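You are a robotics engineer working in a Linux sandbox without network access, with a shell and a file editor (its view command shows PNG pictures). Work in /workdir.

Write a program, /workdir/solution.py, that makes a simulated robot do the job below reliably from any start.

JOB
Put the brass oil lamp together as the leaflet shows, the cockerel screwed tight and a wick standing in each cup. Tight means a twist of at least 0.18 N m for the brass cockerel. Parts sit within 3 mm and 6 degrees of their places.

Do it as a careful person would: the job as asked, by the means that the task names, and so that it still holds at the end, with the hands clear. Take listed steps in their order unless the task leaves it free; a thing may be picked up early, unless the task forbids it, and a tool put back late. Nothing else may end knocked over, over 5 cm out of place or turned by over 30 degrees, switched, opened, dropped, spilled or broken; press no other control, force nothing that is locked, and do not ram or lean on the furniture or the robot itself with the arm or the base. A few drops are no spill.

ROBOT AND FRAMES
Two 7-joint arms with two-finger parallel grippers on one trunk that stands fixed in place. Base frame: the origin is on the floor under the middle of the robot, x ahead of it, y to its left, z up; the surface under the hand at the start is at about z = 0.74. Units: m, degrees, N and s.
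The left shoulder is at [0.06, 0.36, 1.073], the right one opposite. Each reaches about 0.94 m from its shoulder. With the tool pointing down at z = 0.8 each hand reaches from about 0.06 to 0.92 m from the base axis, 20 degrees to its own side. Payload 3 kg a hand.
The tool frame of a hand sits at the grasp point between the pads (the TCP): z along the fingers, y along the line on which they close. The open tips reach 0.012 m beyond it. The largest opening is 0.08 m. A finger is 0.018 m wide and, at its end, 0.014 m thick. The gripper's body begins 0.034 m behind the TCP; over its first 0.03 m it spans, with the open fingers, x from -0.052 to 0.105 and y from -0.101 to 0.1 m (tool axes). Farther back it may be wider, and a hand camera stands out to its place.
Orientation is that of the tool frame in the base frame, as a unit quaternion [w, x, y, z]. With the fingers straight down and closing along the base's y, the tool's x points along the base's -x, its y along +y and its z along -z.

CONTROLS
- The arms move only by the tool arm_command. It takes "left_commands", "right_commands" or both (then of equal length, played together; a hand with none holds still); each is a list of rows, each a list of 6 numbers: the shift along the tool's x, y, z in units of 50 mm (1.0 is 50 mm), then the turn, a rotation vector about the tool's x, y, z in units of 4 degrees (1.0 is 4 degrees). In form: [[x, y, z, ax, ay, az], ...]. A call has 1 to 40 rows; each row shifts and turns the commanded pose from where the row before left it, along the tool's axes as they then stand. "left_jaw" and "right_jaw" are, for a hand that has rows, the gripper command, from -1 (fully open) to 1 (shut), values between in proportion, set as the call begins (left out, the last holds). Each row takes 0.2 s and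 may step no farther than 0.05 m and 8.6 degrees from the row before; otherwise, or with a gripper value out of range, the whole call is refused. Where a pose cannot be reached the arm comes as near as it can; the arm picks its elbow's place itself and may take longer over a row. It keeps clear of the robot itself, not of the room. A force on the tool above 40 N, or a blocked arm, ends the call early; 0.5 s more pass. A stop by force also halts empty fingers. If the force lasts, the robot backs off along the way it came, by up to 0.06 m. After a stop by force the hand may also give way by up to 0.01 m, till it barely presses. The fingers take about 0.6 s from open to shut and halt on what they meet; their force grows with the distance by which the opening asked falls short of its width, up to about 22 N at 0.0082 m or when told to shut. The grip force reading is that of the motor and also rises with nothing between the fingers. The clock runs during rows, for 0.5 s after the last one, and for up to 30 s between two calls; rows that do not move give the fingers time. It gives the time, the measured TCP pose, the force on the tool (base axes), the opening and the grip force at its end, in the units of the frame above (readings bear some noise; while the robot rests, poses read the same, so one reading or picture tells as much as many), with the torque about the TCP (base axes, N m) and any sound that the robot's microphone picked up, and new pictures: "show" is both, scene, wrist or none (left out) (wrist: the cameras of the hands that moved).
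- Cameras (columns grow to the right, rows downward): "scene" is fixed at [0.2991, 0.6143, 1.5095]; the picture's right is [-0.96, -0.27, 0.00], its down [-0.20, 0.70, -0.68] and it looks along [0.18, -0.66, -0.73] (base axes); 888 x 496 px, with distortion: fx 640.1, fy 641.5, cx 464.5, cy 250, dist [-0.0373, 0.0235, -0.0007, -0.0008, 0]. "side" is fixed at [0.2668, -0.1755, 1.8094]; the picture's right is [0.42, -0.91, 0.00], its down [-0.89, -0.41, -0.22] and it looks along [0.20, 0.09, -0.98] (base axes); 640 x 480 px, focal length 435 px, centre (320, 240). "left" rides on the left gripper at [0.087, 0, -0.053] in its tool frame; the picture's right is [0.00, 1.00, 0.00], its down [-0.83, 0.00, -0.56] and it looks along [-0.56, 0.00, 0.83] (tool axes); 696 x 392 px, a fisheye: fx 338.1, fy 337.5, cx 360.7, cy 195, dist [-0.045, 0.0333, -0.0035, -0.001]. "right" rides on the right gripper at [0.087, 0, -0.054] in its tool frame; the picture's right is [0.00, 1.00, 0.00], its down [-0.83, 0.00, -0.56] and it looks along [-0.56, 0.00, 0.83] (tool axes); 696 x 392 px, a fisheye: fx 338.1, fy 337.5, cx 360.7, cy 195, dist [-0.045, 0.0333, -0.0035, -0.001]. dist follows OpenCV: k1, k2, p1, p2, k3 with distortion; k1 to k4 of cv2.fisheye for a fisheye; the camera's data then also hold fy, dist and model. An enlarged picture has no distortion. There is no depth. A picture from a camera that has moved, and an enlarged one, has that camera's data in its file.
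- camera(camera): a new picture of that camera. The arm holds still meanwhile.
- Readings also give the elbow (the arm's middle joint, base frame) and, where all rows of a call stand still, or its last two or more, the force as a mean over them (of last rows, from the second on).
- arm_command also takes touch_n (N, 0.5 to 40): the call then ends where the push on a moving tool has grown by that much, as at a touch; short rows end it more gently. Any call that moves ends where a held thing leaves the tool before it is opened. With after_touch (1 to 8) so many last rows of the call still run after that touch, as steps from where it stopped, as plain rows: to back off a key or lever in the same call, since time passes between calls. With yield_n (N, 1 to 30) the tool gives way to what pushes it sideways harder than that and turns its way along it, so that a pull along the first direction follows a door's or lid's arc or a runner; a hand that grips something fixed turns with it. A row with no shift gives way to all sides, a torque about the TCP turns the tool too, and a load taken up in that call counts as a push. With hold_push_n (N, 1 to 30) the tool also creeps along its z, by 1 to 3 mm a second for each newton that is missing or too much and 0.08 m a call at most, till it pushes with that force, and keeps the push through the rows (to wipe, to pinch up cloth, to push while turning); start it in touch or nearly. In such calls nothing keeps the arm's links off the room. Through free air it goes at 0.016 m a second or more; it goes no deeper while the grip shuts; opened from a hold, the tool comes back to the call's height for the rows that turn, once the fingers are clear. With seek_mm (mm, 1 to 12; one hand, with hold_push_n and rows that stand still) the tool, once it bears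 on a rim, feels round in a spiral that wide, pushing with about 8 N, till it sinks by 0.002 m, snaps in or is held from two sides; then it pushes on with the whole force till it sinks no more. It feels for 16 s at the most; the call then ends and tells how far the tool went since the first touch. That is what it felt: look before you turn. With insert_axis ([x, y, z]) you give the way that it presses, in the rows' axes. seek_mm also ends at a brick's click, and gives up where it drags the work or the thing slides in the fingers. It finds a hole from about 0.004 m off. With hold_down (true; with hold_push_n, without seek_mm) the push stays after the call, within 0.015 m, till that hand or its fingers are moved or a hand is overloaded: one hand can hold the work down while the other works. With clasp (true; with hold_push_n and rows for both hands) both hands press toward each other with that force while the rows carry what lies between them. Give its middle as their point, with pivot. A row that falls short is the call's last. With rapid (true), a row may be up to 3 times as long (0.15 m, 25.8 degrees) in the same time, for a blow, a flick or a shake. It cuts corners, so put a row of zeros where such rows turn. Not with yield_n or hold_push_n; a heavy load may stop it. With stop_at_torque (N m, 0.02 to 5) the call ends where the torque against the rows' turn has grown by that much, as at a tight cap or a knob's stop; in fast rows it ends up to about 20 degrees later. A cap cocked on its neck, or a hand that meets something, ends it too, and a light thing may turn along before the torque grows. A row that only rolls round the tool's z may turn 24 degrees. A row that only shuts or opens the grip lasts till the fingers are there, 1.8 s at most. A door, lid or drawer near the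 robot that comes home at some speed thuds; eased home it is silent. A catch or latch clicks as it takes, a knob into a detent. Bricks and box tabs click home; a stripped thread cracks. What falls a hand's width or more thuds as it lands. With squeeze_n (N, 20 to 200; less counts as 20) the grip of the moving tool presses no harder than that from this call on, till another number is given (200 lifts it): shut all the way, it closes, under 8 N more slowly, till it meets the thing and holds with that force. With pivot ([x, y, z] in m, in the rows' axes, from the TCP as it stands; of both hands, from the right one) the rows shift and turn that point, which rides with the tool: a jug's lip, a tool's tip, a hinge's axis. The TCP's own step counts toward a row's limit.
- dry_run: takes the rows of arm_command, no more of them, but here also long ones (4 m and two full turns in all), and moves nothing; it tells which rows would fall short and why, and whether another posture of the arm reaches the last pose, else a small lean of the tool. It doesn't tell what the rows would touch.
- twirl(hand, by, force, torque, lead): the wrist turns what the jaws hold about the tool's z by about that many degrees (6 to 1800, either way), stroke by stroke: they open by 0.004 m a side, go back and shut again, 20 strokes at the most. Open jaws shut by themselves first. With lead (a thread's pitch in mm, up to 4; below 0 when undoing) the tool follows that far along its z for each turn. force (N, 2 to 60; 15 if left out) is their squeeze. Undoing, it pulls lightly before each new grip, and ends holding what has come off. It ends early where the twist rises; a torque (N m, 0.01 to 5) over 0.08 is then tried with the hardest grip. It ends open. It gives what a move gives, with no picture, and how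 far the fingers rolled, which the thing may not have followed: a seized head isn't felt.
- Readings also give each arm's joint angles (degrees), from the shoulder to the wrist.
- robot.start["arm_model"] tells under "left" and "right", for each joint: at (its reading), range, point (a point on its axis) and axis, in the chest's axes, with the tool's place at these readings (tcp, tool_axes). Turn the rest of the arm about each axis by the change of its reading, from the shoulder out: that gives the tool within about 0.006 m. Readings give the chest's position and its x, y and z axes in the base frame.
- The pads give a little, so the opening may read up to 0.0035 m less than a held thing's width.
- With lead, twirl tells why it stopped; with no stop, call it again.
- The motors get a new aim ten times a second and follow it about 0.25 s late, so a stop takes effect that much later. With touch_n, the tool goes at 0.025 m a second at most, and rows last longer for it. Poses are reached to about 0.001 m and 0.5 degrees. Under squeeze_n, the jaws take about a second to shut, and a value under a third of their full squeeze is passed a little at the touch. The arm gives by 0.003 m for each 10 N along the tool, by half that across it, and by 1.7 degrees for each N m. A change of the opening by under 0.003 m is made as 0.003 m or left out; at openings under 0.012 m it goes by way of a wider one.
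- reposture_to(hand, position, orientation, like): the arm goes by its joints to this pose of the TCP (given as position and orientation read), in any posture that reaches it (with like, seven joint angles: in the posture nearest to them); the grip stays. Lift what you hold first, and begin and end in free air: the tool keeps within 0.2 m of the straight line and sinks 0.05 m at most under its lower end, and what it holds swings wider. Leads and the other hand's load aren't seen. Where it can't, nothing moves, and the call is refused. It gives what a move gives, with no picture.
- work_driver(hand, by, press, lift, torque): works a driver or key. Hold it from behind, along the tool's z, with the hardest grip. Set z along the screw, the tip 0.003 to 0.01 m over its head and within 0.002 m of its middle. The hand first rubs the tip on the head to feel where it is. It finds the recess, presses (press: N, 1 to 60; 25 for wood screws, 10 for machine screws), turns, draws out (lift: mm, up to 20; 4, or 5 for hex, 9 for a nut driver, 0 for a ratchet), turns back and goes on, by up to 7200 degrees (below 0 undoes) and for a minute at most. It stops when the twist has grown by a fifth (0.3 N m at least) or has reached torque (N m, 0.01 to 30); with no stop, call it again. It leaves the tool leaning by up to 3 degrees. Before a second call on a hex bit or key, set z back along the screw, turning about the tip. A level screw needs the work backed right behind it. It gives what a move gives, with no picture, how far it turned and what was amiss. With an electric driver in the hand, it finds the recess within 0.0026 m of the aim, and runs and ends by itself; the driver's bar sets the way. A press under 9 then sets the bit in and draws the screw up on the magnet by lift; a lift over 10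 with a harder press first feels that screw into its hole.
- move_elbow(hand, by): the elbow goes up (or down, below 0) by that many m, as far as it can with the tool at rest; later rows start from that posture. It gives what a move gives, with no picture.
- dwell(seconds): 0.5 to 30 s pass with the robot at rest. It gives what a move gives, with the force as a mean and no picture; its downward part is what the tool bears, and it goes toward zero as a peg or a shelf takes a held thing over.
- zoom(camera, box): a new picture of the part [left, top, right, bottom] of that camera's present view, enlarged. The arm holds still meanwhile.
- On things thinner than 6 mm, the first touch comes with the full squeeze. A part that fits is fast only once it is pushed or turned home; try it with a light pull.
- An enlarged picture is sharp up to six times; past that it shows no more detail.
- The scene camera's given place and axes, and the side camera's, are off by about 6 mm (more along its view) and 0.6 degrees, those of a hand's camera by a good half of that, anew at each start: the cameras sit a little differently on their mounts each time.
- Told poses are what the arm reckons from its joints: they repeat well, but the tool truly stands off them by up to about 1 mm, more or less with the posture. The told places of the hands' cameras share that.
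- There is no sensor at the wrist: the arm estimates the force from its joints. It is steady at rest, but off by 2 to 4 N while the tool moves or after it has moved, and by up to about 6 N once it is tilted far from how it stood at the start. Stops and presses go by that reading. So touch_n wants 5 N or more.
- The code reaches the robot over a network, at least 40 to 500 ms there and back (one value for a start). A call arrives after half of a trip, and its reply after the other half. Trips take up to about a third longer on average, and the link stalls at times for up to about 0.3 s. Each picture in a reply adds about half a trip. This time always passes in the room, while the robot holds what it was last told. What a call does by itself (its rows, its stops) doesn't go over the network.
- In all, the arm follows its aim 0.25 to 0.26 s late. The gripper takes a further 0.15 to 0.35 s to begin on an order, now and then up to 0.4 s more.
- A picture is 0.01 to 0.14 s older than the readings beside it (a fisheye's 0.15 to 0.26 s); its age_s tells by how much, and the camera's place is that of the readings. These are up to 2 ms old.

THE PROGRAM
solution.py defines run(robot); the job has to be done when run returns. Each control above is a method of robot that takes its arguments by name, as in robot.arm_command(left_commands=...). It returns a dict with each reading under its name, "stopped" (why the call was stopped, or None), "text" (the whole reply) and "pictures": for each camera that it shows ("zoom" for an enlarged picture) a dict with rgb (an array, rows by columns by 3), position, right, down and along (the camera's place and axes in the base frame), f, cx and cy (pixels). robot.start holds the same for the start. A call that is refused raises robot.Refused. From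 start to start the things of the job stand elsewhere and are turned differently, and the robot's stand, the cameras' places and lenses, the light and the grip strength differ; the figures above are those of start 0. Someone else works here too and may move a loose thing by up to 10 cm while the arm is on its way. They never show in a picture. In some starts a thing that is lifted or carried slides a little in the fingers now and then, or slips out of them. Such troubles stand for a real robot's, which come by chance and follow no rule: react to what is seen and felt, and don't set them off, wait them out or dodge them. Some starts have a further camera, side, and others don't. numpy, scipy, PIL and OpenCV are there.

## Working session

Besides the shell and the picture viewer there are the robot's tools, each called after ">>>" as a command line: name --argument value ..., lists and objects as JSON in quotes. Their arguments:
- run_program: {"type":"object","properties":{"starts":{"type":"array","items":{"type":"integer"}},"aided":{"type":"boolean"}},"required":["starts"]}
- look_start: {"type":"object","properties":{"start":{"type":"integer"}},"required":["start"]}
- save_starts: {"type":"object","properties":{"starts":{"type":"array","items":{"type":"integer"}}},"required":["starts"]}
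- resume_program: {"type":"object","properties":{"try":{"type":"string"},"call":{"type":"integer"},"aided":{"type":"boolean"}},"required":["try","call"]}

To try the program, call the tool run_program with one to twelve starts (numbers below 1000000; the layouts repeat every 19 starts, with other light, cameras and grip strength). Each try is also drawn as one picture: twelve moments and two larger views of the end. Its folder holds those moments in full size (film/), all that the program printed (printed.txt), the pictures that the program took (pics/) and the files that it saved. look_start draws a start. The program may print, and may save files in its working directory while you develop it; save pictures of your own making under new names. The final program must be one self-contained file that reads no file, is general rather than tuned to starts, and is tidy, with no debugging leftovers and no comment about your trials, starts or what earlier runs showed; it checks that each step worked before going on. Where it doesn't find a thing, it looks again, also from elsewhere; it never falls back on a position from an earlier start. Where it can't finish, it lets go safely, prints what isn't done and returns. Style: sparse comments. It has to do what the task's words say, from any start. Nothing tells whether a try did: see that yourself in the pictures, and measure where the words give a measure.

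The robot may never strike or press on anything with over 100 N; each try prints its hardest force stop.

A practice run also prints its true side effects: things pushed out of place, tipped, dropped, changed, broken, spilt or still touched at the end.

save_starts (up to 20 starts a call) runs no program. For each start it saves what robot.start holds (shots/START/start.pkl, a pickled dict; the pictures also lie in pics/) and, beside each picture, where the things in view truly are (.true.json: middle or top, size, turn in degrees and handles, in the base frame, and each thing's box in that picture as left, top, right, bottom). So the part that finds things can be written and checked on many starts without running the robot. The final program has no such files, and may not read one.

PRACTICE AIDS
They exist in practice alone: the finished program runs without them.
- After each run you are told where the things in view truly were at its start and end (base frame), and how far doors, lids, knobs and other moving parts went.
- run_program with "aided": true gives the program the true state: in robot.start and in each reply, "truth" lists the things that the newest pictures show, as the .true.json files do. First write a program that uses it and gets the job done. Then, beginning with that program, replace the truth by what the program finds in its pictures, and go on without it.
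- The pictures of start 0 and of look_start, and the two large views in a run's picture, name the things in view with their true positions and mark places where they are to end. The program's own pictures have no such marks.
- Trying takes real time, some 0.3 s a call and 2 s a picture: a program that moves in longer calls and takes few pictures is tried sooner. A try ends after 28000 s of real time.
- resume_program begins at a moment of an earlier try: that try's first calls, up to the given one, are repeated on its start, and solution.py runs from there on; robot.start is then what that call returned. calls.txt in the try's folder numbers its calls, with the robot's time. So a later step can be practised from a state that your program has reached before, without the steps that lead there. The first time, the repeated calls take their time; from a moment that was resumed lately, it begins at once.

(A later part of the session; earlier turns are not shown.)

>>> run_program --starts '[0,2,4,7,9,13,14,15]' --aided true

```text
start 0: the program ran to its end; ended at 106 s after 56 calls; force stops 0; side effects: none; picture: runs/008_start0/film.png
truly, at the start (base frame, m): lamp foot middle [0.524, -0.005, 0.831], turned 175.0 degrees; bulbous stem middle [0.392, 0.044, 0.768], turned 140.0 degrees; five-armed crown middle [0.599, 0.192, 0.751], turned 74.0 degrees; ribbed stem middle [0.366, -0.02, 0.761], turned 21.0 degrees; oil cup middle [0.659, -0.188, 0.751], turned 59.0 degrees; cotton wick middle [0.626, -0.089, 0.757], turned -165.0 degrees; oil cup middle [0.349, -0.237, 0.751], turned 101.0 degrees; cotton wick middle [0.427, -0.231, 0.757], turned 33.0 degrees; oil cup middle [0.358, -0.107, 0.751], turned 69.0 degrees; cotton wick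 middle [0.544, -0.3, 0.757], turned 96.0 degrees; oil cup middle [0.574, -0.167, 0.751], turned 7.0 degrees; cotton wick middle [0.463, -0.113, 0.757], turned -157.0 degrees; oil cup middle [0.53, -0.242, 0.751], turned 3.0 degrees; cotton wick middle [0.588, -0.243, 0.757], turned 151.0 degrees; brass cockerel middle [0.305, 0.11, 0.774], turned -74.0 degrees; biscuit middle [0.459, -0.439, 0.756], turned -90.0 degrees
truly, at the end (base frame, m): lamp foot middle [0.524, -0.005, 0.831], turned 175.0 degrees; bulbous stem middle [0.392, 0.044, 0.768], turned 140.0 degrees; five-armed crown middle [0.599, 0.192, 0.751], turned 74.0 degrees; ribbed stem middle [0.366, -0.02, 0.761], turned 21.0 degrees; oil cup middle [0.659, -0.188, 0.751], turned 59.0 degrees; cotton wick middle [0.626, -0.089, 0.757], turned -165.0 degrees; oil cup middle [0.349, -0.237, 0.751], turned 101.0 degrees; cotton wick middle [0.427, -0.231, 0.757], turned 33.0 degrees; oil cup middle [0.358, -0.107, 0.751], turned 69.0 degrees; cotton wick middle [0.544, -0.3, 0.757], turned 96.0 degrees; oil cup middle [0.574, -0.167, 0.751], turned 7.0 degrees; cotton wick middle [0.463, -0.113, 0.757], turned -157.0 degrees; oil cup middle [0.53, -0.242, 0.751], turned 3.0 degrees; cotton wick middle [0.588, -0.243, 0.757], turned 151.0 degrees; brass cockerel middle [0.305, 0.11, 0.774], turned -74.0 degrees; oil cake middle [0.418, -0.511, 0.762], turned -90.0 degrees
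 -0.511, 0.762], 'size': [0.047, 0.047, 0.029], 'yaw': -90.0, 'tilt': 0, 'foot_top_z': [0.748, 0.777]}], 'pictures': {}}
{'stopped': None, 'text': 'every row is in reach', 'every row is in reach': '', 'truth': [{'name': 'lamp foot', 'centre': [0.524, -0.005, 0.831], 'size': [0.132, 0.132, 0.182], 'yaw': 175.0, 'tilt': 0, 'foot_top_z': [0.74, 0.922]}, {'name': 'bulbous stem', 'centre': [0.392, 0.044, 0.768], 'size': [0.044, 0.042, 0.056], 'yaw': 140.0, 'tilt': 0, 'foot_top_z': [0.74, 0.796]}, {'name': 'five-armed crown', 'centre': [0.599, 0.192, 0.751], 'size': [0.156, 0.151, 0.022], 'yaw': 74.0, 'tilt': 0, 'foot_top_z': [0.74, 0.762]}, {'name': 'ribbed stem', 'centre': [0.366, -0.02, 0.761], 'size': [0.027, 0.025, 0.042], 'yaw': 21.0, 'tilt': 0, 'foot_top_z': [0.74, 0.782]}, {'name': 'oil cup', 'centre': [0.659, -0.188, 0.751], 'size': [0.044, 0.044, 0.022], 'yaw': 59.0, 'tilt': 0, 'foot_top_z': [0.74, 0.762]}, {'name': 'cotton wick', 'centre': [0.626, -0.089, 0.757], 'size': [0.018, 0.018, 0.034], 'yaw': -165.0, 'tilt': 0, 'foot_top_z': [0.74, 0.774]}, {'name': 'oil cup', 'centre': [0.349, -0.237, 0.751], 'size': [0.044, 0.044, 0.022], 'yaw': 101.0, 'tilt': 0, 'foot_top_z': [0.74, 0.762]}, {'name': 'cotton wick', 'centre': [0.427, -0.231, 0.757], 'size': [0.018, 0.018, 0.034], 'yaw': 33.0, 'tilt': 0, 'foot_top_z': [0.74, 0.774]}, {'name': 'oil cup', 'centre': [0.358, -0.107, 0.751], 'size': [0.044, 0.044, 0.022], 'yaw': 69.0, 'tilt': 0, 'foot_top_z': [0.74, 0.762]}, {'name': 'cotton wick', 'centre': [0.544, -0.3, 0.757], 'size': [0.018, 0.018, 0.034], 'yaw': 96.0, 'tilt': 0, 'foot_top_z': [0.74, 0.774]}, {'name': 'oil cup', 'centre': [0.574, -0.167, 0.751], 'size': [0.044, 0.044, 0.022], 'yaw': 7.0, 'tilt': 0, 'foot_top_z': [0.74, 0.762]}, {'name': 'cotton wick', 'centre':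 [0.463, -0.113, 0.757], 'size': [0.018, 0.018, 0.034], 'yaw': -157.0, 'tilt': 0, 'foot_top_z': [0.74, 0.774]}, {'name': 'oil cup', 'centre': [0.53, -0.242, 0.751], 'size': [0.044, 0.044, 0.022], 'yaw': 3.0, 'tilt': 0, 'foot_top_z': [0.74, 0.762]}, {'name': 'cotton wick', 'centre': [0.588, -0.243, 0.757], 'size': [0.018, 0.018, 0.034], 'yaw': 151.0, 'tilt': 0, 'foot_top_z': [0.74, 0.774]}, {'name': 'brass cockerel', 'centre': [0.305, 0.11, 0.774], 'size': [0.047, 0.03, 0.068], 'yaw': -74.0, 'tilt': 0, 'foot_top_z': [0.74, 0.808]}, {'name': 'oil cake', 'centre': [0.418, -0.511, 0.762], 'size': [0.047, 0.047, 0.029], 'yaw': -90.0, 'tilt': 0, 'foot_top_z': [0.748, 0.777]}], 'pictures': {}}

start 2: the program ran to its end; ended at 110 s after 56 calls; force stops 0; side effects: none; picture: runs/008_start2/film.png
truly, at the start (base frame, m): lamp foot middle [0.678, 0.056, 0.831], turned -35.0 degrees; bulbous stem middle [0.493, 0.037, 0.768], turned 99.0 degrees; five-armed crown middle [0.716, 0.294, 0.751], turned -89.0 degrees; ribbed stem middle [0.396, 0.022, 0.761], turned 63.0 degrees; oil cup middle [0.411, 0.195, 0.751], turned -113.0 degrees; cotton wick middle [0.734, -0.204, 0.757], turned -163.0 degrees; oil cup middle [0.62, -0.261, 0.751], turned -56.0 degrees; cotton wick middle [0.772, -0.204, 0.757], turned -85.0 degrees; oil cup middle [0.391, -0.143, 0.751], turned 143.0 degrees; cotton wick middle [0.455, -0.215, 0.757], turned -146.0 degrees; oil cup middle [0.415, -0.066, 0.751], turned -135.0 degrees; cotton wick middle [0.639, -0.187, 0.757], turned 87.0 degrees; oil cup middle [0.592, -0.13, 0.751], turned -80.0 degrees; cotton wick middle [0.782, -0.279, 0.757], turned -103.0 degrees; brass cockerel middle [0.476, 0.115, 0.774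], turned -145.0 degrees; biscuit middle [0.559, -0.389, 0.756], turned -90.0 degrees
truly, at the end (base frame, m): lamp foot middle [0.678, 0.056, 0.831], turned -35.0 degrees; bulbous stem middle [0.493, 0.037, 0.768], turned 99.0 degrees; five-armed crown middle [0.716, 0.294, 0.751], turned -89.0 degrees; ribbed stem middle [0.396, 0.022, 0.761], turned 63.0 degrees; oil cup middle [0.411, 0.195, 0.751], turned -113.0 degrees; cotton wick middle [0.734, -0.204, 0.757], turned -163.0 degrees; oil cup middle [0.62, -0.261, 0.751], turned -56.0 degrees; cotton wick middle [0.772, -0.204, 0.757], turned -85.0 degrees; oil cup middle [0.391, -0.143, 0.751], turned 143.0 degrees; cotton wick middle [0.455, -0.215, 0.757], turned -146.0 degrees; oil cup middle [0.415, -0.066, 0.751], turned -135.0 degrees; cotton wick middle [0.639, -0.187, 0.757], turned 87.0 degrees; oil cup middle [0.592, -0.13, 0.751], turned -80.0 degrees; cotton wick middle [0.782, -0.279, 0.757], turned -103.0 degrees; brass cockerel middle [0.476, 0.115, 0.774], turned -145.0 degrees; oil cake middle [0.518, -0.461, 0.762], turned -90.0 degrees
762], 'size': [0.047, 0.047, 0.029], 'yaw': -90.0, 'tilt': 0, 'foot_top_z': [0.748, 0.777]}], 'pictures': {}}
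{'stopped': None, 'text': 'every row is in reach', 'every row is in reach': '', 'truth': [{'name': 'lamp foot', 'centre': [0.678, 0.056, 0.831], 'size': [0.132, 0.132, 0.182], 'yaw': -35.0, 'tilt': 0, 'foot_top_z': [0.74, 0.922]}, {'name': 'bulbous stem', 'centre': [0.493, 0.037, 0.768], 'size': [0.044, 0.042, 0.056], 'yaw': 99.0, 'tilt': 0, 'foot_top_z': [0.74, 0.796]}, {'name': 'five-armed crown', 'centre': [0.716, 0.294, 0.751], 'size': [0.156, 0.151, 0.022], 'yaw': -89.0, 'tilt': 0, 'foot_top_z': [0.74, 0.762]}, {'name': 'ribbed stem', 'centre': [0.396, 0.022, 0.761], 'size': [0.027, 0.025, 0.042], 'yaw': 63.0, 'tilt': 0, 'foot_top_z': [0.74, 0.782]}, {'name': 'oil cup', 'centre': [0.411, 0.195, 0.751], 'size': [0.044, 0.044, 0.022], 'yaw': -113.0, 'tilt': 0, 'foot_top_z': [0.74, 0.762]}, {'name': 'cotton wick', 'centre': [0.734, -0.204, 0.757], 'size': [0.018, 0.018, 0.034], 'yaw': -163.0, 'tilt': 0, 'foot_top_z': [0.74, 0.774]}, {'name': 'oil cup', 'centre': [0.62, -0.261, 0.751], 'size': [0.044, 0.044, 0.022], 'yaw': -56.0, 'tilt': 0, 'foot_top_z': [0.74, 0.762]}, {'name': 'cotton wick', 'centre': [0.772, -0.204, 0.757], 'size': [0.018, 0.018, 0.034], 'yaw': -85.0, 'tilt': 0, 'foot_top_z': [0.74, 0.774]}, {'name': 'oil cup', 'centre': [0.391, -0.143, 0.751], 'size': [0.044, 0.044, 0.022], 'yaw': 143.0, 'tilt': 0, 'foot_top_z': [0.74, 0.762]}, {'name': 'cotton wick', 'centre': [0.455, -0.215, 0.757], 'size': [0.018, 0.018, 0.034], 'yaw': -146.0, 'tilt': 0, 'foot_top_z': [0.74, 0.774]}, {'name': 'oil cup', 'centre': [0.415, -0.066, 0.751], 'size': [0.044, 0.044, 0.022], 'yaw': -135.0, 'tilt': 0, 'foot_top_z': [0.74, 0.762]}, {'name': 'cotton wick', 'centre': [0.639, -0.187, 0.757], 'size': [0.018, 0.018, 0.034], 'yaw': 87.0, 'tilt': 0, 'foot_top_z': [0.74, 0.774]},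 {'name': 'oil cup', 'centre': [0.592, -0.13, 0.751], 'size': [0.044, 0.044, 0.022], 'yaw': -80.0, 'tilt': 0, 'foot_top_z': [0.74, 0.762]}, {'name': 'cotton wick', 'centre': [0.782, -0.279, 0.757], 'size': [0.018, 0.018, 0.034], 'yaw': -103.0, 'tilt': 0, 'foot_top_z': [0.74, 0.774]}, {'name': 'brass cockerel', 'centre': [0.476, 0.115, 0.774], 'size': [0.047, 0.03, 0.068], 'yaw': -145.0, 'tilt': 0, 'foot_top_z': [0.74, 0.808]}, {'name': 'oil cake', 'centre': [0.518, -0.461, 0.762], 'size': [0.047, 0.047, 0.029], 'yaw': -90.0, 'tilt': 0, 'foot_top_z': [0.748, 0.777]}], 'pictures': {}}

start 4: the program ran to its end; ended at 126 s after 56 calls; force stops 0; side effects: none; picture: runs/008_start4/film.png
truly, at the start (base frame, m): lamp foot middle [0.709, 0.116, 0.831], turned 174.0 degrees; bulbous stem middle [0.481, 0.38, 0.768], turned -83.0 degrees; five-armed crown middle [0.718, 0.354, 0.751], turned 8.0 degrees; ribbed stem middle [0.407, 0.143, 0.761], turned -157.0 degrees; oil cup middle [0.545, -0.077, 0.751], turned 88.0 degrees; cotton wick middle [0.584, 0.02, 0.757], turned -129.0 degrees; oil cup middle [0.413, -0.171, 0.751], turned 7.0 degrees; cotton wick middle [0.52, 0.009, 0.757], turned 89.0 degrees; oil cup middle [0.552, 0.11, 0.751], turned -5.0 degrees; cotton wick middle [0.453, -0.027, 0.757], turned -18.0 degrees; oil cup middle [0.471, 0.074, 0.751], turned 153.0 degrees; cotton wick middle [0.706, -0.1, 0.757], turned 2.0 degrees; oil cup middle [0.628, -0.113, 0.751], turned 164.0 degrees; cotton wick middle [0.697, -0.054, 0.757], turned -29.0 degrees; brass cockerel middle [0.5, 0.258, 0.774], turned 37.0 degrees; biscuit middle [0.559, -0.289, 0.756], turned -90.0 degrees
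truly, at the end (base frame, m): lamp foot middle [0.709, 0.116, 0.831], turned 174.0 degrees; bulbous stem middle [0.481, 0.38, 0.768], turned -83.0 degrees; five-armed crown middle [0.718, 0.354, 0.751], turned 8.0 degrees; ribbed stem middle [0.407, 0.143, 0.761], turned -157.0 degrees; oil cup middle [0.545, -0.077, 0.751], turned 88.0 degrees; cotton wick middle [0.584, 0.02, 0.757], turned -129.0 degrees; oil cup middle [0.413, -0.171, 0.751], turned 7.0 degrees; cotton wick middle [0.52, 0.009, 0.757], turned 89.0 degrees; oil cup middle [0.552, 0.11, 0.751], turned -5.0 degrees; cotton wick middle [0.453, -0.027, 0.757], turned -18.0 degrees; oil cup middle [0.471, 0.074, 0.751], turned 153.0 degrees; cotton wick middle [0.706, -0.1, 0.757], turned 2.0 degrees; oil cup middle [0.628, -0.113, 0.751], turned 164.0 degrees; cotton wick middle [0.697, -0.054, 0.757], turned -29.0 degrees; brass cockerel middle [0.5, 0.258, 0.774], turned 37.0 degrees; red box left front ear middle [0.457, -0.463, 0.741], turned to -0.0 degrees (shut 90.0, open 0.0)
truly, parts that move: red box left front ear turns from 90 (shut) to 0 (open) degrees: -0 at the start, -0 to -0 on the way, -0 at the end
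-0.0, 'shut_open': [90.0, 0.0]}], 'pictures': {}}
{'stopped': None, 'text': 'every row is in reach', 'every row is in reach': '', 'truth': [{'name': 'lamp foot', 'centre': [0.709, 0.116, 0.831], 'size': [0.132, 0.132, 0.182], 'yaw': 174.0, 'tilt': 0, 'foot_top_z': [0.74, 0.922]}, {'name': 'bulbous stem', 'centre': [0.481, 0.38, 0.768], 'size': [0.044, 0.042, 0.056], 'yaw': -83.0, 'tilt': 0, 'foot_top_z': [0.74, 0.796]}, {'name': 'five-armed crown', 'centre': [0.718, 0.354, 0.751], 'size': [0.156, 0.151, 0.022], 'yaw': 8.0, 'tilt': 0, 'foot_top_z': [0.74, 0.762]}, {'name': 'ribbed stem', 'centre': [0.407, 0.143, 0.761], 'size': [0.027, 0.025, 0.042], 'yaw': -157.0, 'tilt': 0, 'foot_top_z': [0.74, 0.782]}, {'name': 'oil cup', 'centre': [0.545, -0.077, 0.751], 'size': [0.044, 0.044, 0.022], 'yaw': 88.0, 'tilt': 0, 'foot_top_z': [0.74, 0.762]}, {'name': 'cotton wick', 'centre': [0.584, 0.02, 0.757], 'size': [0.018, 0.018, 0.034], 'yaw': -129.0, 'tilt': 0, 'foot_top_z': [0.74, 0.774]}, {'name': 'oil cup', 'centre': [0.413, -0.171, 0.751], 'size': [0.044, 0.044, 0.022], 'yaw': 7.0, 'tilt': 0, 'foot_top_z': [0.74, 0.762]}, {'name': 'cotton wick', 'centre': [0.52, 0.009, 0.757], 'size': [0.018, 0.018, 0.034], 'yaw': 89.0, 'tilt': 0, 'foot_top_z': [0.74, 0.774]}, {'name': 'oil cup', 'centre': [0.552, 0.11, 0.751], 'size': [0.044, 0.044, 0.022], 'yaw': -5.0, 'tilt': 0, 'foot_top_z': [0.74, 0.762]}, {'name': 'cotton wick', 'centre': [0.453, -0.027, 0.757], 'size': [0.018, 0.018, 0.034], 'yaw': -18.0, 'tilt': 0, 'foot_top_z': [0.74, 0.774]}, {'name': 'oil cup', 'centre': [0.471, 0.074, 0.751], 'size': [0.044, 0.044, 0.022], 'yaw': 153.0, 'tilt': 0, 'foot_top_z': [0.74, 0.762]}, {'name': 'cotton wick', 'centre': [0.706, -0.1, 0.757], 'size': [0.018, 0.018, 0.034], 'yaw': 2.0, 'tilt':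 0, 'foot_top_z': [0.74, 0.774]}, {'name': 'oil cup', 'centre': [0.628, -0.113, 0.751], 'size': [0.044, 0.044, 0.022], 'yaw': 164.0, 'tilt': 0, 'foot_top_z': [0.74, 0.762]}, {'name': 'cotton wick', 'centre': [0.697, -0.054, 0.757], 'size': [0.018, 0.018, 0.034], 'yaw': -29.0, 'tilt': 0, 'foot_top_z': [0.74, 0.774]}, {'name': 'brass cockerel', 'centre': [0.5, 0.258, 0.774], 'size': [0.047, 0.03, 0.068], 'yaw': 37.0, 'tilt': 0, 'foot_top_z': [0.74, 0.808]}, {'name': 'red box left front ear', 'centre': [0.457, -0.463, 0.741], 'handles': [[0.434, -0.474, 0.741]], 'moves': 'turns', 'axis': [0.0, 1.0, 0.0], 'pivot': [0.486, -0.463, 0.741], 'now': -0.0, 'shut_open': [90.0, 0.0]}], 'pictures': {}}

start 7: the program ran to its end; ended at 90 s after 56 calls; force stops 0; side effects: none; picture: runs/008_start7/film.png
truly, at the start (base frame, m): lamp foot middle [0.662, -0.006, 0.831], turned 95.0 degrees; bulbous stem middle [0.569, -0.159, 0.768], turned -127.0 degrees; five-armed crown middle [0.685, 0.219, 0.751], turned 164.0 degrees; ribbed stem middle [0.541, -0.086, 0.761], turned 81.0 degrees; oil cup middle [0.803, -0.034, 0.751], turned -177.0 degrees; cotton wick middle [0.685, -0.214, 0.757], turned -88.0 degrees; oil cup middle [0.697, -0.136, 0.751], turned 169.0 degrees; cotton wick middle [0.54, -0.03, 0.757], turned 119.0 degrees; oil cup middle [0.781, 0.071, 0.751], turned -143.0 degrees; cotton wick middle [0.753, -0.125, 0.757], turned -15.0 degrees; oil cup middle [0.457, -0.29, 0.751], turned -114.0 degrees; cotton wick middle [0.447, -0.125, 0.757], turned -84.0 degrees; oil cup middle [0.715, -0.299, 0.751], turned 150.0 degrees; cotton wick middle [0.438, -0.175, 0.757], turned 112.0 degrees; brass cockerel middle [0.448, -0.022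, 0.774], turned -35.0 degrees; pittu tube middle [0.735, 0.38, 0.802], turned 90.0 degrees
truly, at the end (base frame, m): lamp foot middle [0.662, -0.006, 0.831], turned 95.0 degrees; bulbous stem middle [0.569, -0.159, 0.768], turned -127.0 degrees; five-armed crown middle [0.685, 0.219, 0.751], turned 164.0 degrees; ribbed stem middle [0.541, -0.086, 0.761], turned 81.0 degrees; oil cup middle [0.803, -0.034, 0.751], turned -177.0 degrees; cotton wick middle [0.685, -0.214, 0.757], turned -88.0 degrees; oil cup middle [0.697, -0.136, 0.751], turned 169.0 degrees; cotton wick middle [0.54, -0.03, 0.757], turned 119.0 degrees; oil cup middle [0.781, 0.071, 0.751], turned -143.0 degrees; cotton wick middle [0.753, -0.125, 0.757], turned -15.0 degrees; oil cup middle [0.457, -0.29, 0.751], turned -114.0 degrees; cotton wick middle [0.447, -0.125, 0.757], turned -84.0 degrees; oil cup middle [0.715, -0.299, 0.751], turned 150.0 degrees; cotton wick middle [0.438, -0.175, 0.757], turned 112.0 degrees; brass cockerel middle [0.448, -0.022, 0.774], turned -35.0 degrees; oil cake middle [0.568, -0.511, 0.762], turned -90.0 degrees
2], 'size': [0.047, 0.047, 0.029], 'yaw': -90.0, 'tilt': 0, 'foot_top_z': [0.748, 0.777]}], 'pictures': {}}
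{'stopped': None, 'text': 'every row is in reach', 'every row is in reach': '', 'truth': [{'name': 'lamp foot', 'centre': [0.662, -0.006, 0.831], 'size': [0.132, 0.132, 0.182], 'yaw': 95.0, 'tilt': 0, 'foot_top_z': [0.74, 0.922]}, {'name': 'bulbous stem', 'centre': [0.569, -0.159, 0.768], 'size': [0.044, 0.042, 0.056], 'yaw': -127.0, 'tilt': 0, 'foot_top_z': [0.74, 0.796]}, {'name': 'five-armed crown', 'centre': [0.685, 0.219, 0.751], 'size': [0.156, 0.151, 0.022], 'yaw': 164.0, 'tilt': 0, 'foot_top_z': [0.74, 0.762]}, {'name': 'ribbed stem', 'centre': [0.541, -0.086, 0.761], 'size': [0.027, 0.025, 0.042], 'yaw': 81.0, 'tilt': 0, 'foot_top_z': [0.74, 0.782]}, {'name': 'oil cup', 'centre': [0.803, -0.034, 0.751], 'size': [0.044, 0.044, 0.022], 'yaw': -177.0, 'tilt': 0, 'foot_top_z': [0.74, 0.762]}, {'name': 'cotton wick', 'centre': [0.685, -0.214, 0.757], 'size': [0.018, 0.018, 0.034], 'yaw': -88.0, 'tilt': 0, 'foot_top_z': [0.74, 0.774]}, {'name': 'oil cup', 'centre': [0.697, -0.136, 0.751], 'size': [0.044, 0.044, 0.022], 'yaw': 169.0, 'tilt': 0, 'foot_top_z': [0.74, 0.762]}, {'name': 'cotton wick', 'centre': [0.54, -0.03, 0.757], 'size': [0.018, 0.018, 0.034], 'yaw': 119.0, 'tilt': 0, 'foot_top_z': [0.74, 0.774]}, {'name': 'oil cup', 'centre': [0.781, 0.071, 0.751], 'size': [0.044, 0.044, 0.022], 'yaw': -143.0, 'tilt': 0, 'foot_top_z': [0.74, 0.762]}, {'name': 'cotton wick', 'centre': [0.753, -0.125, 0.757], 'size': [0.018, 0.018, 0.034], 'yaw': -15.0, 'tilt': 0, 'foot_top_z': [0.74, 0.774]}, {'name': 'oil cup', 'centre': [0.457, -0.29, 0.751], 'size': [0.044, 0.044, 0.022], 'yaw': -114.0, 'tilt': 0, 'foot_top_z': [0.74, 0.762]}, {'name': 'cotton wick', 'centre': [0.447, -0.125, 0.757], 'size': [0.018, 0.018, 0.034], 'yaw': -84.0, 'tilt': 0, 'foot_top_z': [0.74, 0.774]},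 {'name': 'oil cup', 'centre': [0.715, -0.299, 0.751], 'size': [0.044, 0.044, 0.022], 'yaw': 150.0, 'tilt': 0, 'foot_top_z': [0.74, 0.762]}, {'name': 'cotton wick', 'centre': [0.438, -0.175, 0.757], 'size': [0.018, 0.018, 0.034], 'yaw': 112.0, 'tilt': 0, 'foot_top_z': [0.74, 0.774]}, {'name': 'brass cockerel', 'centre': [0.448, -0.022, 0.774], 'size': [0.047, 0.03, 0.068], 'yaw': -35.0, 'tilt': 0, 'foot_top_z': [0.74, 0.808]}, {'name': 'oil cake', 'centre': [0.568, -0.511, 0.762], 'size': [0.047, 0.047, 0.029], 'yaw': -90.0, 'tilt': 0, 'foot_top_z': [0.748, 0.777]}], 'pictures': {}}

start 9: the program ran to its end; ended at 89 s after 56 calls; force stops 0; side effects: none; picture: runs/008_start9/film.png
truly, at the start (base frame, m): lamp foot middle [0.752, 0.021, 0.831], turned 170.0 degrees; bulbous stem middle [0.665, 0.156, 0.768], turned -8.0 degrees; five-armed crown middle [0.765, 0.306, 0.751], turned -179.0 degrees; ribbed stem middle [0.495, 0.28, 0.761], turned 159.0 degrees; oil cup middle [0.63, 0.239, 0.751], turned -172.0 degrees; cotton wick middle [0.693, -0.102, 0.757], turned -173.0 degrees; oil cup middle [0.783, -0.111, 0.751], turned 149.0 degrees; cotton wick middle [0.539, -0.047, 0.757], turned 167.0 degrees; oil cup middle [0.474, 0.156, 0.751], turned -49.0 degrees; cotton wick middle [0.751, -0.196, 0.757], turned -131.0 degrees; oil cup middle [0.469, 0.067, 0.751], turned -114.0 degrees; cotton wick middle [0.76, 0.194, 0.757], turned 47.0 degrees; oil cup middle [0.511, -0.116, 0.751], turned 169.0 degrees; cotton wick middle [0.572, -0.21, 0.757], turned 93.0 degrees; brass cockerel middle [0.638, 0.338, 0.774], turned 0.0 degrees; biscuit middle [0.609, -0.339, 0.756], turned -90.0 degrees
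truly, at the end (base frame, m): lamp foot middle [0.752, 0.021, 0.831], turned 170.0 degrees; bulbous stem middle [0.665, 0.156, 0.768], turned -8.0 degrees; five-armed crown middle [0.765, 0.306, 0.751], turned -179.0 degrees; ribbed stem middle [0.495, 0.28, 0.761], turned 159.0 degrees; oil cup middle [0.63, 0.239, 0.751], turned -172.0 degrees; cotton wick middle [0.693, -0.102, 0.757], turned -173.0 degrees; oil cup middle [0.783, -0.111, 0.751], turned 149.0 degrees; cotton wick middle [0.539, -0.047, 0.757], turned 167.0 degrees; oil cup middle [0.474, 0.156, 0.751], turned -49.0 degrees; cotton wick middle [0.751, -0.196, 0.757], turned -131.0 degrees; oil cup middle [0.469, 0.067, 0.751], turned -114.0 degrees; cotton wick middle [0.76, 0.194, 0.757], turned 47.0 degrees; oil cup middle [0.511, -0.116, 0.751], turned 169.0 degrees; cotton wick middle [0.572, -0.21, 0.757], turned 93.0 degrees; brass cockerel middle [0.638, 0.338, 0.774], turned 0.0 degrees; red box left front ear middle [0.507, -0.513, 0.741], turned to -0.0 degrees (shut 90.0, open 0.0)
truly, parts that move: red box left front ear turns from 90 (shut) to 0 (open) degrees: -0 at the start, -0 to -0 on the way, -0 at the end
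open': [90.0, 0.0]}], 'pictures': {}}
{'stopped': None, 'text': 'every row is in reach', 'every row is in reach': '', 'truth': [{'name': 'lamp foot', 'centre': [0.752, 0.021, 0.831], 'size': [0.132, 0.132, 0.182], 'yaw': 170.0, 'tilt': 0, 'foot_top_z': [0.74, 0.922]}, {'name': 'bulbous stem', 'centre': [0.665, 0.156, 0.768], 'size': [0.044, 0.042, 0.056], 'yaw': -8.0, 'tilt': 0, 'foot_top_z': [0.74, 0.796]}, {'name': 'five-armed crown', 'centre': [0.765, 0.306, 0.751], 'size': [0.156, 0.151, 0.022], 'yaw': -179.0, 'tilt': 0, 'foot_top_z': [0.74, 0.762]}, {'name': 'ribbed stem', 'centre': [0.495, 0.28, 0.761], 'size': [0.027, 0.025, 0.042], 'yaw': 159.0, 'tilt': 0, 'foot_top_z': [0.74, 0.782]}, {'name': 'oil cup', 'centre': [0.63, 0.239, 0.751], 'size': [0.044, 0.044, 0.022], 'yaw': -172.0, 'tilt': 0, 'foot_top_z': [0.74, 0.762]}, {'name': 'cotton wick', 'centre': [0.693, -0.102, 0.757], 'size': [0.018, 0.018, 0.034], 'yaw': -173.0, 'tilt': 0, 'foot_top_z': [0.74, 0.774]}, {'name': 'oil cup', 'centre': [0.783, -0.111, 0.751], 'size': [0.044, 0.044, 0.022], 'yaw': 149.0, 'tilt': 0, 'foot_top_z': [0.74, 0.762]}, {'name': 'cotton wick', 'centre': [0.539, -0.047, 0.757], 'size': [0.018, 0.018, 0.034], 'yaw': 167.0, 'tilt': 0, 'foot_top_z': [0.74, 0.774]}, {'name': 'oil cup', 'centre': [0.474, 0.156, 0.751], 'size': [0.044, 0.044, 0.022], 'yaw': -49.0, 'tilt': 0, 'foot_top_z': [0.74, 0.762]}, {'name': 'cotton wick', 'centre': [0.751, -0.196, 0.757], 'size': [0.018, 0.018, 0.034], 'yaw': -131.0, 'tilt': 0, 'foot_top_z': [0.74, 0.774]}, {'name': 'oil cup', 'centre': [0.469, 0.067, 0.751], 'size': [0.044, 0.044, 0.022], 'yaw': -114.0, 'tilt': 0, 'foot_top_z': [0.74, 0.762]}, {'name': 'cotton wick', 'centre': [0.76, 0.194, 0.757], 'size': [0.018, 0.018, 0.034], 'yaw': 47.0, 'tilt':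 0, 'foot_top_z': [0.74, 0.774]}, {'name': 'oil cup', 'centre': [0.511, -0.116, 0.751], 'size': [0.044, 0.044, 0.022], 'yaw': 169.0, 'tilt': 0, 'foot_top_z': [0.74, 0.762]}, {'name': 'cotton wick', 'centre': [0.572, -0.21, 0.757], 'size': [0.018, 0.018, 0.034], 'yaw': 93.0, 'tilt': 0, 'foot_top_z': [0.74, 0.774]}, {'name': 'brass cockerel', 'centre': [0.638, 0.338, 0.774], 'size': [0.047, 0.03, 0.068], 'yaw': 0.0, 'tilt': 0, 'foot_top_z': [0.74, 0.808]}, {'name': 'red box left front ear', 'centre': [0.507, -0.513, 0.741], 'handles': [[0.484, -0.523, 0.741]], 'moves': 'turns', 'axis': [0.0, 1.0, 0.0], 'pivot': [0.536, -0.513, 0.741], 'now': -0.0, 'shut_open': [90.0, 0.0]}], 'pictures': {}}

start 13: the program ran to its end; ended at 90 s after 56 calls; force stops 0; side effects: none; picture: runs/008_start13/film.png
truly, at the start (base frame, m): lamp foot middle [0.628, -0.046, 0.831], turned 100.0 degrees; bulbous stem middle [0.5, 0.113, 0.768], turned -1.0 degrees; five-armed crown middle [0.674, 0.19, 0.751], turned 85.0 degrees; ribbed stem middle [0.495, 0.223, 0.761], turned 117.0 degrees; oil cup middle [0.476, -0.186, 0.751], turned 99.0 degrees; cotton wick middle [0.763, -0.156, 0.757], turned 70.0 degrees; oil cup middle [0.406, -0.253, 0.751], turned -15.0 degrees; cotton wick middle [0.563, -0.362, 0.757], turned -23.0 degrees; oil cup middle [0.484, -0.004, 0.751], turned 147.0 degrees; cotton wick middle [0.468, -0.278, 0.757], turned 135.0 degrees; oil cup middle [0.767, -0.099, 0.751], turned -84.0 degrees; cotton wick middle [0.636, -0.312, 0.757], turned -39.0 degrees; oil cup middle [0.624, -0.186, 0.751], turned -30.0 degrees; cotton wick middle [0.438, -0.372, 0.757], turned 99.0 degrees; brass cockerel middle [0.396, 0.072, 0.774],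 turned -119.0 degrees; pittu tube middle [0.685, 0.33, 0.802], turned 90.0 degrees
truly, at the end (base frame, m): lamp foot middle [0.595, -0.096, 0.831], turned 103.0 degrees; bulbous stem middle [0.5, 0.113, 0.768], turned -1.0 degrees; five-armed crown middle [0.674, 0.19, 0.751], turned 85.0 degrees; ribbed stem middle [0.495, 0.223, 0.761], turned 117.0 degrees; oil cup middle [0.476, -0.186, 0.751], turned 99.0 degrees; cotton wick middle [0.763, -0.156, 0.757], turned 70.0 degrees; oil cup middle [0.406, -0.253, 0.751], turned -15.0 degrees; cotton wick middle [0.563, -0.362, 0.757], turned -23.0 degrees; oil cup middle [0.484, -0.004, 0.751], turned 147.0 degrees; cotton wick middle [0.468, -0.278, 0.757], turned 135.0 degrees; oil cup middle [0.767, -0.099, 0.751], turned -84.0 degrees; cotton wick middle [0.636, -0.312, 0.757], turned -39.0 degrees; oil cup middle [0.624, -0.186, 0.751], turned -30.0 degrees; cotton wick middle [0.438, -0.372, 0.757], turned 99.0 degrees; brass cockerel middle [0.396, 0.072, 0.774], turned -119.0 degrees; sieve disc middle [0.505, 0.5, 0.752], turned 90.0 degrees
05, 0.5, 0.752], 'size': [0.047, 0.047, 0.024], 'yaw': 90.0, 'tilt': 0, 'foot_top_z': [0.74, 0.764]}], 'pictures': {}}
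{'stopped': None, 'text': 'every row is in reach', 'every row is in reach': '', 'truth': [{'name': 'lamp foot', 'centre': [0.595, -0.096, 0.831], 'size': [0.132, 0.132, 0.182], 'yaw': 103.0, 'tilt': 0, 'foot_top_z': [0.74, 0.922]}, {'name': 'bulbous stem', 'centre': [0.5, 0.113, 0.768], 'size': [0.044, 0.042, 0.056], 'yaw': -1.0, 'tilt': 0, 'foot_top_z': [0.74, 0.796]}, {'name': 'five-armed crown', 'centre': [0.674, 0.19, 0.751], 'size': [0.156, 0.151, 0.022], 'yaw': 85.0, 'tilt': 0, 'foot_top_z': [0.74, 0.762]}, {'name': 'ribbed stem', 'centre': [0.495, 0.223, 0.761], 'size': [0.027, 0.025, 0.042], 'yaw': 117.0, 'tilt': 0, 'foot_top_z': [0.74, 0.782]}, {'name': 'oil cup', 'centre': [0.476, -0.186, 0.751], 'size': [0.044, 0.044, 0.022], 'yaw': 99.0, 'tilt': 0, 'foot_top_z': [0.74, 0.762]}, {'name': 'cotton wick', 'centre': [0.763, -0.156, 0.757], 'size': [0.018, 0.018, 0.034], 'yaw': 70.0, 'tilt': 0, 'foot_top_z': [0.74, 0.774]}, {'name': 'oil cup', 'centre': [0.406, -0.253, 0.751], 'size': [0.044, 0.044, 0.022], 'yaw': -15.0, 'tilt': 0, 'foot_top_z': [0.74, 0.762]}, {'name': 'cotton wick', 'centre': [0.563, -0.362, 0.757], 'size': [0.018, 0.018, 0.034], 'yaw': -23.0, 'tilt': 0, 'foot_top_z': [0.74, 0.774]}, {'name': 'oil cup', 'centre': [0.484, -0.004, 0.751], 'size': [0.044, 0.044, 0.022], 'yaw': 147.0, 'tilt': 0, 'foot_top_z': [0.74, 0.762]}, {'name': 'cotton wick', 'centre': [0.468, -0.278, 0.757], 'size': [0.018, 0.018, 0.034], 'yaw': 135.0, 'tilt': 0, 'foot_top_z': [0.74, 0.774]}, {'name': 'oil cup', 'centre': [0.767, -0.099, 0.751], 'size': [0.044, 0.044, 0.022], 'yaw': -84.0, 'tilt': 0, 'foot_top_z': [0.74, 0.762]}, {'name': 'cotton wick', 'centre': [0.636, -0.312, 0.757], 'size': [0.018, 0.018, 0.034], 'yaw': -39.0, 'tilt': 0, 'foot_top_z': [0.74, 0.774]}, {'name':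 'oil cup', 'centre': [0.624, -0.186, 0.751], 'size': [0.044, 0.044, 0.022], 'yaw': -30.0, 'tilt': 0, 'foot_top_z': [0.74, 0.762]}, {'name': 'cotton wick', 'centre': [0.438, -0.372, 0.757], 'size': [0.018, 0.018, 0.034], 'yaw': 99.0, 'tilt': 0, 'foot_top_z': [0.74, 0.774]}, {'name': 'brass cockerel', 'centre': [0.396, 0.072, 0.774], 'size': [0.047, 0.03, 0.068], 'yaw': -119.0, 'tilt': 0, 'foot_top_z': [0.74, 0.808]}, {'name': 'sieve disc', 'centre': [0.505, 0.5, 0.752], 'size': [0.047, 0.047, 0.024], 'yaw': 90.0, 'tilt': 0, 'foot_top_z': [0.74, 0.764]}], 'pictures': {}}

start 14: the program ran to its end; ended at 103 s after 56 calls; force stops 0; side effects: none; picture: runs/008_start14/film.png
truly, at the start (base frame, m): lamp foot middle [0.561, 0.174, 0.831], turned -19.0 degrees; bulbous stem middle [0.351, 0.186, 0.768], turned 46.0 degrees; five-armed crown middle [0.577, 0.376, 0.751], turned -5.0 degrees; ribbed stem middle [0.425, 0.391, 0.761], turned -59.0 degrees; oil cup middle [0.395, 0.013, 0.751], turned 175.0 degrees; cotton wick middle [0.638, 0.018, 0.757], turned 66.0 degrees; oil cup middle [0.536, -0.129, 0.751], turned -2.0 degrees; cotton wick middle [0.697, -0.082, 0.757], turned 175.0 degrees; oil cup middle [0.459, -0.072, 0.751], turned -71.0 degrees; cotton wick middle [0.531, 0.022, 0.757], turned 92.0 degrees; oil cup middle [0.603, -0.052, 0.751], turned -170.0 degrees; cotton wick middle [0.457, -0.132, 0.757], turned -36.0 degrees; oil cup middle [0.348, -0.064, 0.751], turned 174.0 degrees; cotton wick middle [0.442, 0.109, 0.757], turned -99.0 degrees; brass cockerel middle [0.423, 0.291, 0.774], turned 39.0 degrees; fudge middle [0.591, -0.289, 0.758], turned -6.0 degrees
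truly, at the end (base frame, m): lamp foot middle [0.561, 0.174, 0.831], turned -19.0 degrees; bulbous stem middle [0.351, 0.186, 0.768], turned 46.0 degrees; five-armed crown middle [0.577, 0.376, 0.751], turned -5.0 degrees; ribbed stem middle [0.425, 0.391, 0.761], turned -59.0 degrees; oil cup middle [0.395, 0.013, 0.751], turned 175.0 degrees; cotton wick middle [0.638, 0.018, 0.757], turned 66.0 degrees; oil cup middle [0.536, -0.129, 0.751], turned -2.0 degrees; cotton wick middle [0.697, -0.082, 0.757], turned 175.0 degrees; oil cup middle [0.459, -0.072, 0.751], turned -71.0 degrees; cotton wick middle [0.531, 0.022, 0.757], turned 92.0 degrees; oil cup middle [0.603, -0.052, 0.751], turned -170.0 degrees; cotton wick middle [0.457, -0.132, 0.757], turned -36.0 degrees; oil cup middle [0.348, -0.064, 0.751], turned 174.0 degrees; cotton wick middle [0.442, 0.109, 0.757], turned -99.0 degrees; brass cockerel middle [0.423, 0.291, 0.774], turned 39.0 degrees; red box left front ear middle [0.407, -0.463, 0.741], turned to -0.0 degrees (shut 90.0, open 0.0)
truly, parts that move: red box left front ear turns from 90 (shut) to 0 (open) degrees: -0 at the start, -0 to -0 on the way, -0 at the end
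_open': [90.0, 0.0]}], 'pictures': {}}
{'stopped': None, 'text': 'every row is in reach', 'every row is in reach': '', 'truth': [{'name': 'lamp foot', 'centre': [0.561, 0.174, 0.831], 'size': [0.132, 0.132, 0.182], 'yaw': -19.0, 'tilt': 0, 'foot_top_z': [0.74, 0.922]}, {'name': 'bulbous stem', 'centre': [0.351, 0.186, 0.768], 'size': [0.044, 0.042, 0.056], 'yaw': 46.0, 'tilt': 0, 'foot_top_z': [0.74, 0.796]}, {'name': 'five-armed crown', 'centre': [0.577, 0.376, 0.751], 'size': [0.156, 0.151, 0.022], 'yaw': -5.0, 'tilt': 0, 'foot_top_z': [0.74, 0.762]}, {'name': 'ribbed stem', 'centre': [0.425, 0.391, 0.761], 'size': [0.027, 0.025, 0.042], 'yaw': -59.0, 'tilt': 0, 'foot_top_z': [0.74, 0.782]}, {'name': 'oil cup', 'centre': [0.395, 0.013, 0.751], 'size': [0.044, 0.044, 0.022], 'yaw': 175.0, 'tilt': 0, 'foot_top_z': [0.74, 0.762]}, {'name': 'cotton wick', 'centre': [0.638, 0.018, 0.757], 'size': [0.018, 0.018, 0.034], 'yaw': 66.0, 'tilt': 0, 'foot_top_z': [0.74, 0.774]}, {'name': 'oil cup', 'centre': [0.536, -0.129, 0.751], 'size': [0.044, 0.044, 0.022], 'yaw': -2.0, 'tilt': 0, 'foot_top_z': [0.74, 0.762]}, {'name': 'cotton wick', 'centre': [0.697, -0.082, 0.757], 'size': [0.018, 0.018, 0.034], 'yaw': 175.0, 'tilt': 0, 'foot_top_z': [0.74, 0.774]}, {'name': 'oil cup', 'centre': [0.459, -0.072, 0.751], 'size': [0.044, 0.044, 0.022], 'yaw': -71.0, 'tilt': 0, 'foot_top_z': [0.74, 0.762]}, {'name': 'cotton wick', 'centre': [0.531, 0.022, 0.757], 'size': [0.018, 0.018, 0.034], 'yaw': 92.0, 'tilt': 0, 'foot_top_z': [0.74, 0.774]}, {'name': 'oil cup', 'centre': [0.603, -0.052, 0.751], 'size': [0.044, 0.044, 0.022], 'yaw': -170.0, 'tilt': 0, 'foot_top_z': [0.74, 0.762]}, {'name': 'cotton wick', 'centre': [0.457, -0.132, 0.757], 'size': [0.018, 0.018, 0.034], 'yaw': -36.0, 'tilt':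 0, 'foot_top_z': [0.74, 0.774]}, {'name': 'oil cup', 'centre': [0.348, -0.064, 0.751], 'size': [0.044, 0.044, 0.022], 'yaw': 174.0, 'tilt': 0, 'foot_top_z': [0.74, 0.762]}, {'name': 'cotton wick', 'centre': [0.442, 0.109, 0.757], 'size': [0.018, 0.018, 0.034], 'yaw': -99.0, 'tilt': 0, 'foot_top_z': [0.74, 0.774]}, {'name': 'brass cockerel', 'centre': [0.423, 0.291, 0.774], 'size': [0.047, 0.03, 0.068], 'yaw': 39.0, 'tilt': 0, 'foot_top_z': [0.74, 0.808]}, {'name': 'red box left front ear', 'centre': [0.407, -0.463, 0.741], 'handles': [[0.384, -0.473, 0.741]], 'moves': 'turns', 'axis': [0.0, 1.0, 0.0], 'pivot': [0.436, -0.463, 0.741], 'now': -0.0, 'shut_open': [90.0, 0.0]}], 'pictures': {}}

start 15: the program ran to its end; ended at 100 s after 56 calls; force stops 0; side effects: none; picture: runs/008_start15/film.png
truly, at the start (base frame, m): lamp foot middle [0.603, 0.151, 0.831], turned 93.0 degrees; bulbous stem middle [0.451, 0.135, 0.768], turned 25.0 degrees; five-armed crown middle [0.785, 0.235, 0.751], turned -96.0 degrees; ribbed stem middle [0.565, 0.263, 0.761], turned -34.0 degrees; oil cup middle [0.56, -0.293, 0.751], turned -109.0 degrees; cotton wick middle [0.505, 0.059, 0.757], turned 112.0 degrees; oil cup middle [0.452, -0.076, 0.751], turned 35.0 degrees; cotton wick middle [0.581, -0.165, 0.757], turned 83.0 degrees; oil cup middle [0.49, -0.155, 0.751], turned 47.0 degrees; cotton wick middle [0.917, -0.217, 0.757], turned 179.0 degrees; oil cup middle [0.792, -0.007, 0.751], turned -95.0 degrees; cotton wick middle [0.771, -0.121, 0.757], turned 56.0 degrees; oil cup middle [0.671, -0.191, 0.751], turned 18.0 degrees; cotton wick middle [0.881, -0.233, 0.757], turned 85.0 degrees; brass cockerel middle [0.591, -0.056, 0.774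], turned -124.0 degrees; pittu tube middle [0.735, 0.38, 0.802], turned 90.0 degrees
truly, at the end (base frame, m): lamp foot middle [0.603, 0.151, 0.831], turned 93.0 degrees; bulbous stem middle [0.451, 0.135, 0.768], turned 25.0 degrees; five-armed crown middle [0.785, 0.235, 0.751], turned -96.0 degrees; ribbed stem middle [0.565, 0.263, 0.761], turned -34.0 degrees; oil cup middle [0.56, -0.293, 0.751], turned -109.0 degrees; cotton wick middle [0.505, 0.059, 0.757], turned 112.0 degrees; oil cup middle [0.452, -0.076, 0.751], turned 35.0 degrees; cotton wick middle [0.581, -0.165, 0.757], turned 83.0 degrees; oil cup middle [0.49, -0.155, 0.751], turned 47.0 degrees; cotton wick middle [0.917, -0.217, 0.757], turned 179.0 degrees; oil cup middle [0.792, -0.007, 0.751], turned -95.0 degrees; cotton wick middle [0.771, -0.121, 0.757], turned 56.0 degrees; oil cup middle [0.671, -0.191, 0.751], turned 18.0 degrees; cotton wick middle [0.881, -0.233, 0.757], turned 85.0 degrees; brass cockerel middle [0.591, -0.056, 0.774], turned -124.0 degrees; oil cake middle [0.568, -0.511, 0.762], turned -90.0 degrees
.511, 0.762], 'size': [0.047, 0.047, 0.029], 'yaw': -90.0, 'tilt': 0, 'foot_top_z': [0.748, 0.777]}], 'pictures': {}}
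{'stopped': None, 'text': 'every row is in reach', 'every row is in reach': '', 'truth': [{'name': 'lamp foot', 'centre': [0.603, 0.151, 0.831], 'size': [0.132, 0.132, 0.182], 'yaw': 93.0, 'tilt': 0, 'foot_top_z': [0.74, 0.922]}, {'name': 'bulbous stem', 'centre': [0.451, 0.135, 0.768], 'size': [0.044, 0.042, 0.056], 'yaw': 25.0, 'tilt': 0, 'foot_top_z': [0.74, 0.796]}, {'name': 'five-armed crown', 'centre': [0.785, 0.235, 0.751], 'size': [0.156, 0.151, 0.022], 'yaw': -96.0, 'tilt': 0, 'foot_top_z': [0.74, 0.762]}, {'name': 'ribbed stem', 'centre': [0.565, 0.263, 0.761], 'size': [0.027, 0.025, 0.042], 'yaw': -34.0, 'tilt': 0, 'foot_top_z': [0.74, 0.782]}, {'name': 'oil cup', 'centre': [0.56, -0.293, 0.751], 'size': [0.044, 0.044, 0.022], 'yaw': -109.0, 'tilt': 0, 'foot_top_z': [0.74, 0.762]}, {'name': 'cotton wick', 'centre': [0.505, 0.059, 0.757], 'size': [0.018, 0.018, 0.034], 'yaw': 112.0, 'tilt': 0, 'foot_top_z': [0.74, 0.774]}, {'name': 'oil cup', 'centre': [0.452, -0.076, 0.751], 'size': [0.044, 0.044, 0.022], 'yaw': 35.0, 'tilt': 0, 'foot_top_z': [0.74, 0.762]}, {'name': 'cotton wick', 'centre': [0.581, -0.165, 0.757], 'size': [0.018, 0.018, 0.034], 'yaw': 83.0, 'tilt': 0, 'foot_top_z': [0.74, 0.774]}, {'name': 'oil cup', 'centre': [0.49, -0.155, 0.751], 'size': [0.044, 0.044, 0.022], 'yaw': 47.0, 'tilt': 0, 'foot_top_z': [0.74, 0.762]}, {'name': 'cotton wick', 'centre': [0.917, -0.217, 0.757], 'size': [0.018, 0.018, 0.034], 'yaw': 179.0, 'tilt': 0, 'foot_top_z': [0.74, 0.774]}, {'name': 'oil cup', 'centre': [0.792, -0.007, 0.751], 'size': [0.044, 0.044, 0.022], 'yaw': -95.0, 'tilt': 0, 'foot_top_z': [0.74, 0.762]}, {'name': 'cotton wick', 'centre': [0.771, -0.121, 0.757], 'size': [0.018, 0.018, 0.034], 'yaw': 56.0, 'tilt': 0, 'foot_top_z': [0.74, 0.774]}, {'name':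 'oil cup', 'centre': [0.671, -0.191, 0.751], 'size': [0.044, 0.044, 0.022], 'yaw': 18.0, 'tilt': 0, 'foot_top_z': [0.74, 0.762]}, {'name': 'cotton wick', 'centre': [0.881, -0.233, 0.757], 'size': [0.018, 0.018, 0.034], 'yaw': 85.0, 'tilt': 0, 'foot_top_z': [0.74, 0.774]}, {'name': 'brass cockerel', 'centre': [0.591, -0.056, 0.774], 'size': [0.047, 0.03, 0.068], 'yaw': -124.0, 'tilt': 0, 'foot_top_z': [0.74, 0.808]}, {'name': 'oil cake', 'centre': [0.568, -0.511, 0.762], 'size': [0.047, 0.047, 0.029], 'yaw': -90.0, 'tilt': 0, 'foot_top_z': [0.748, 0.777]}], 'pictures': {}}
```

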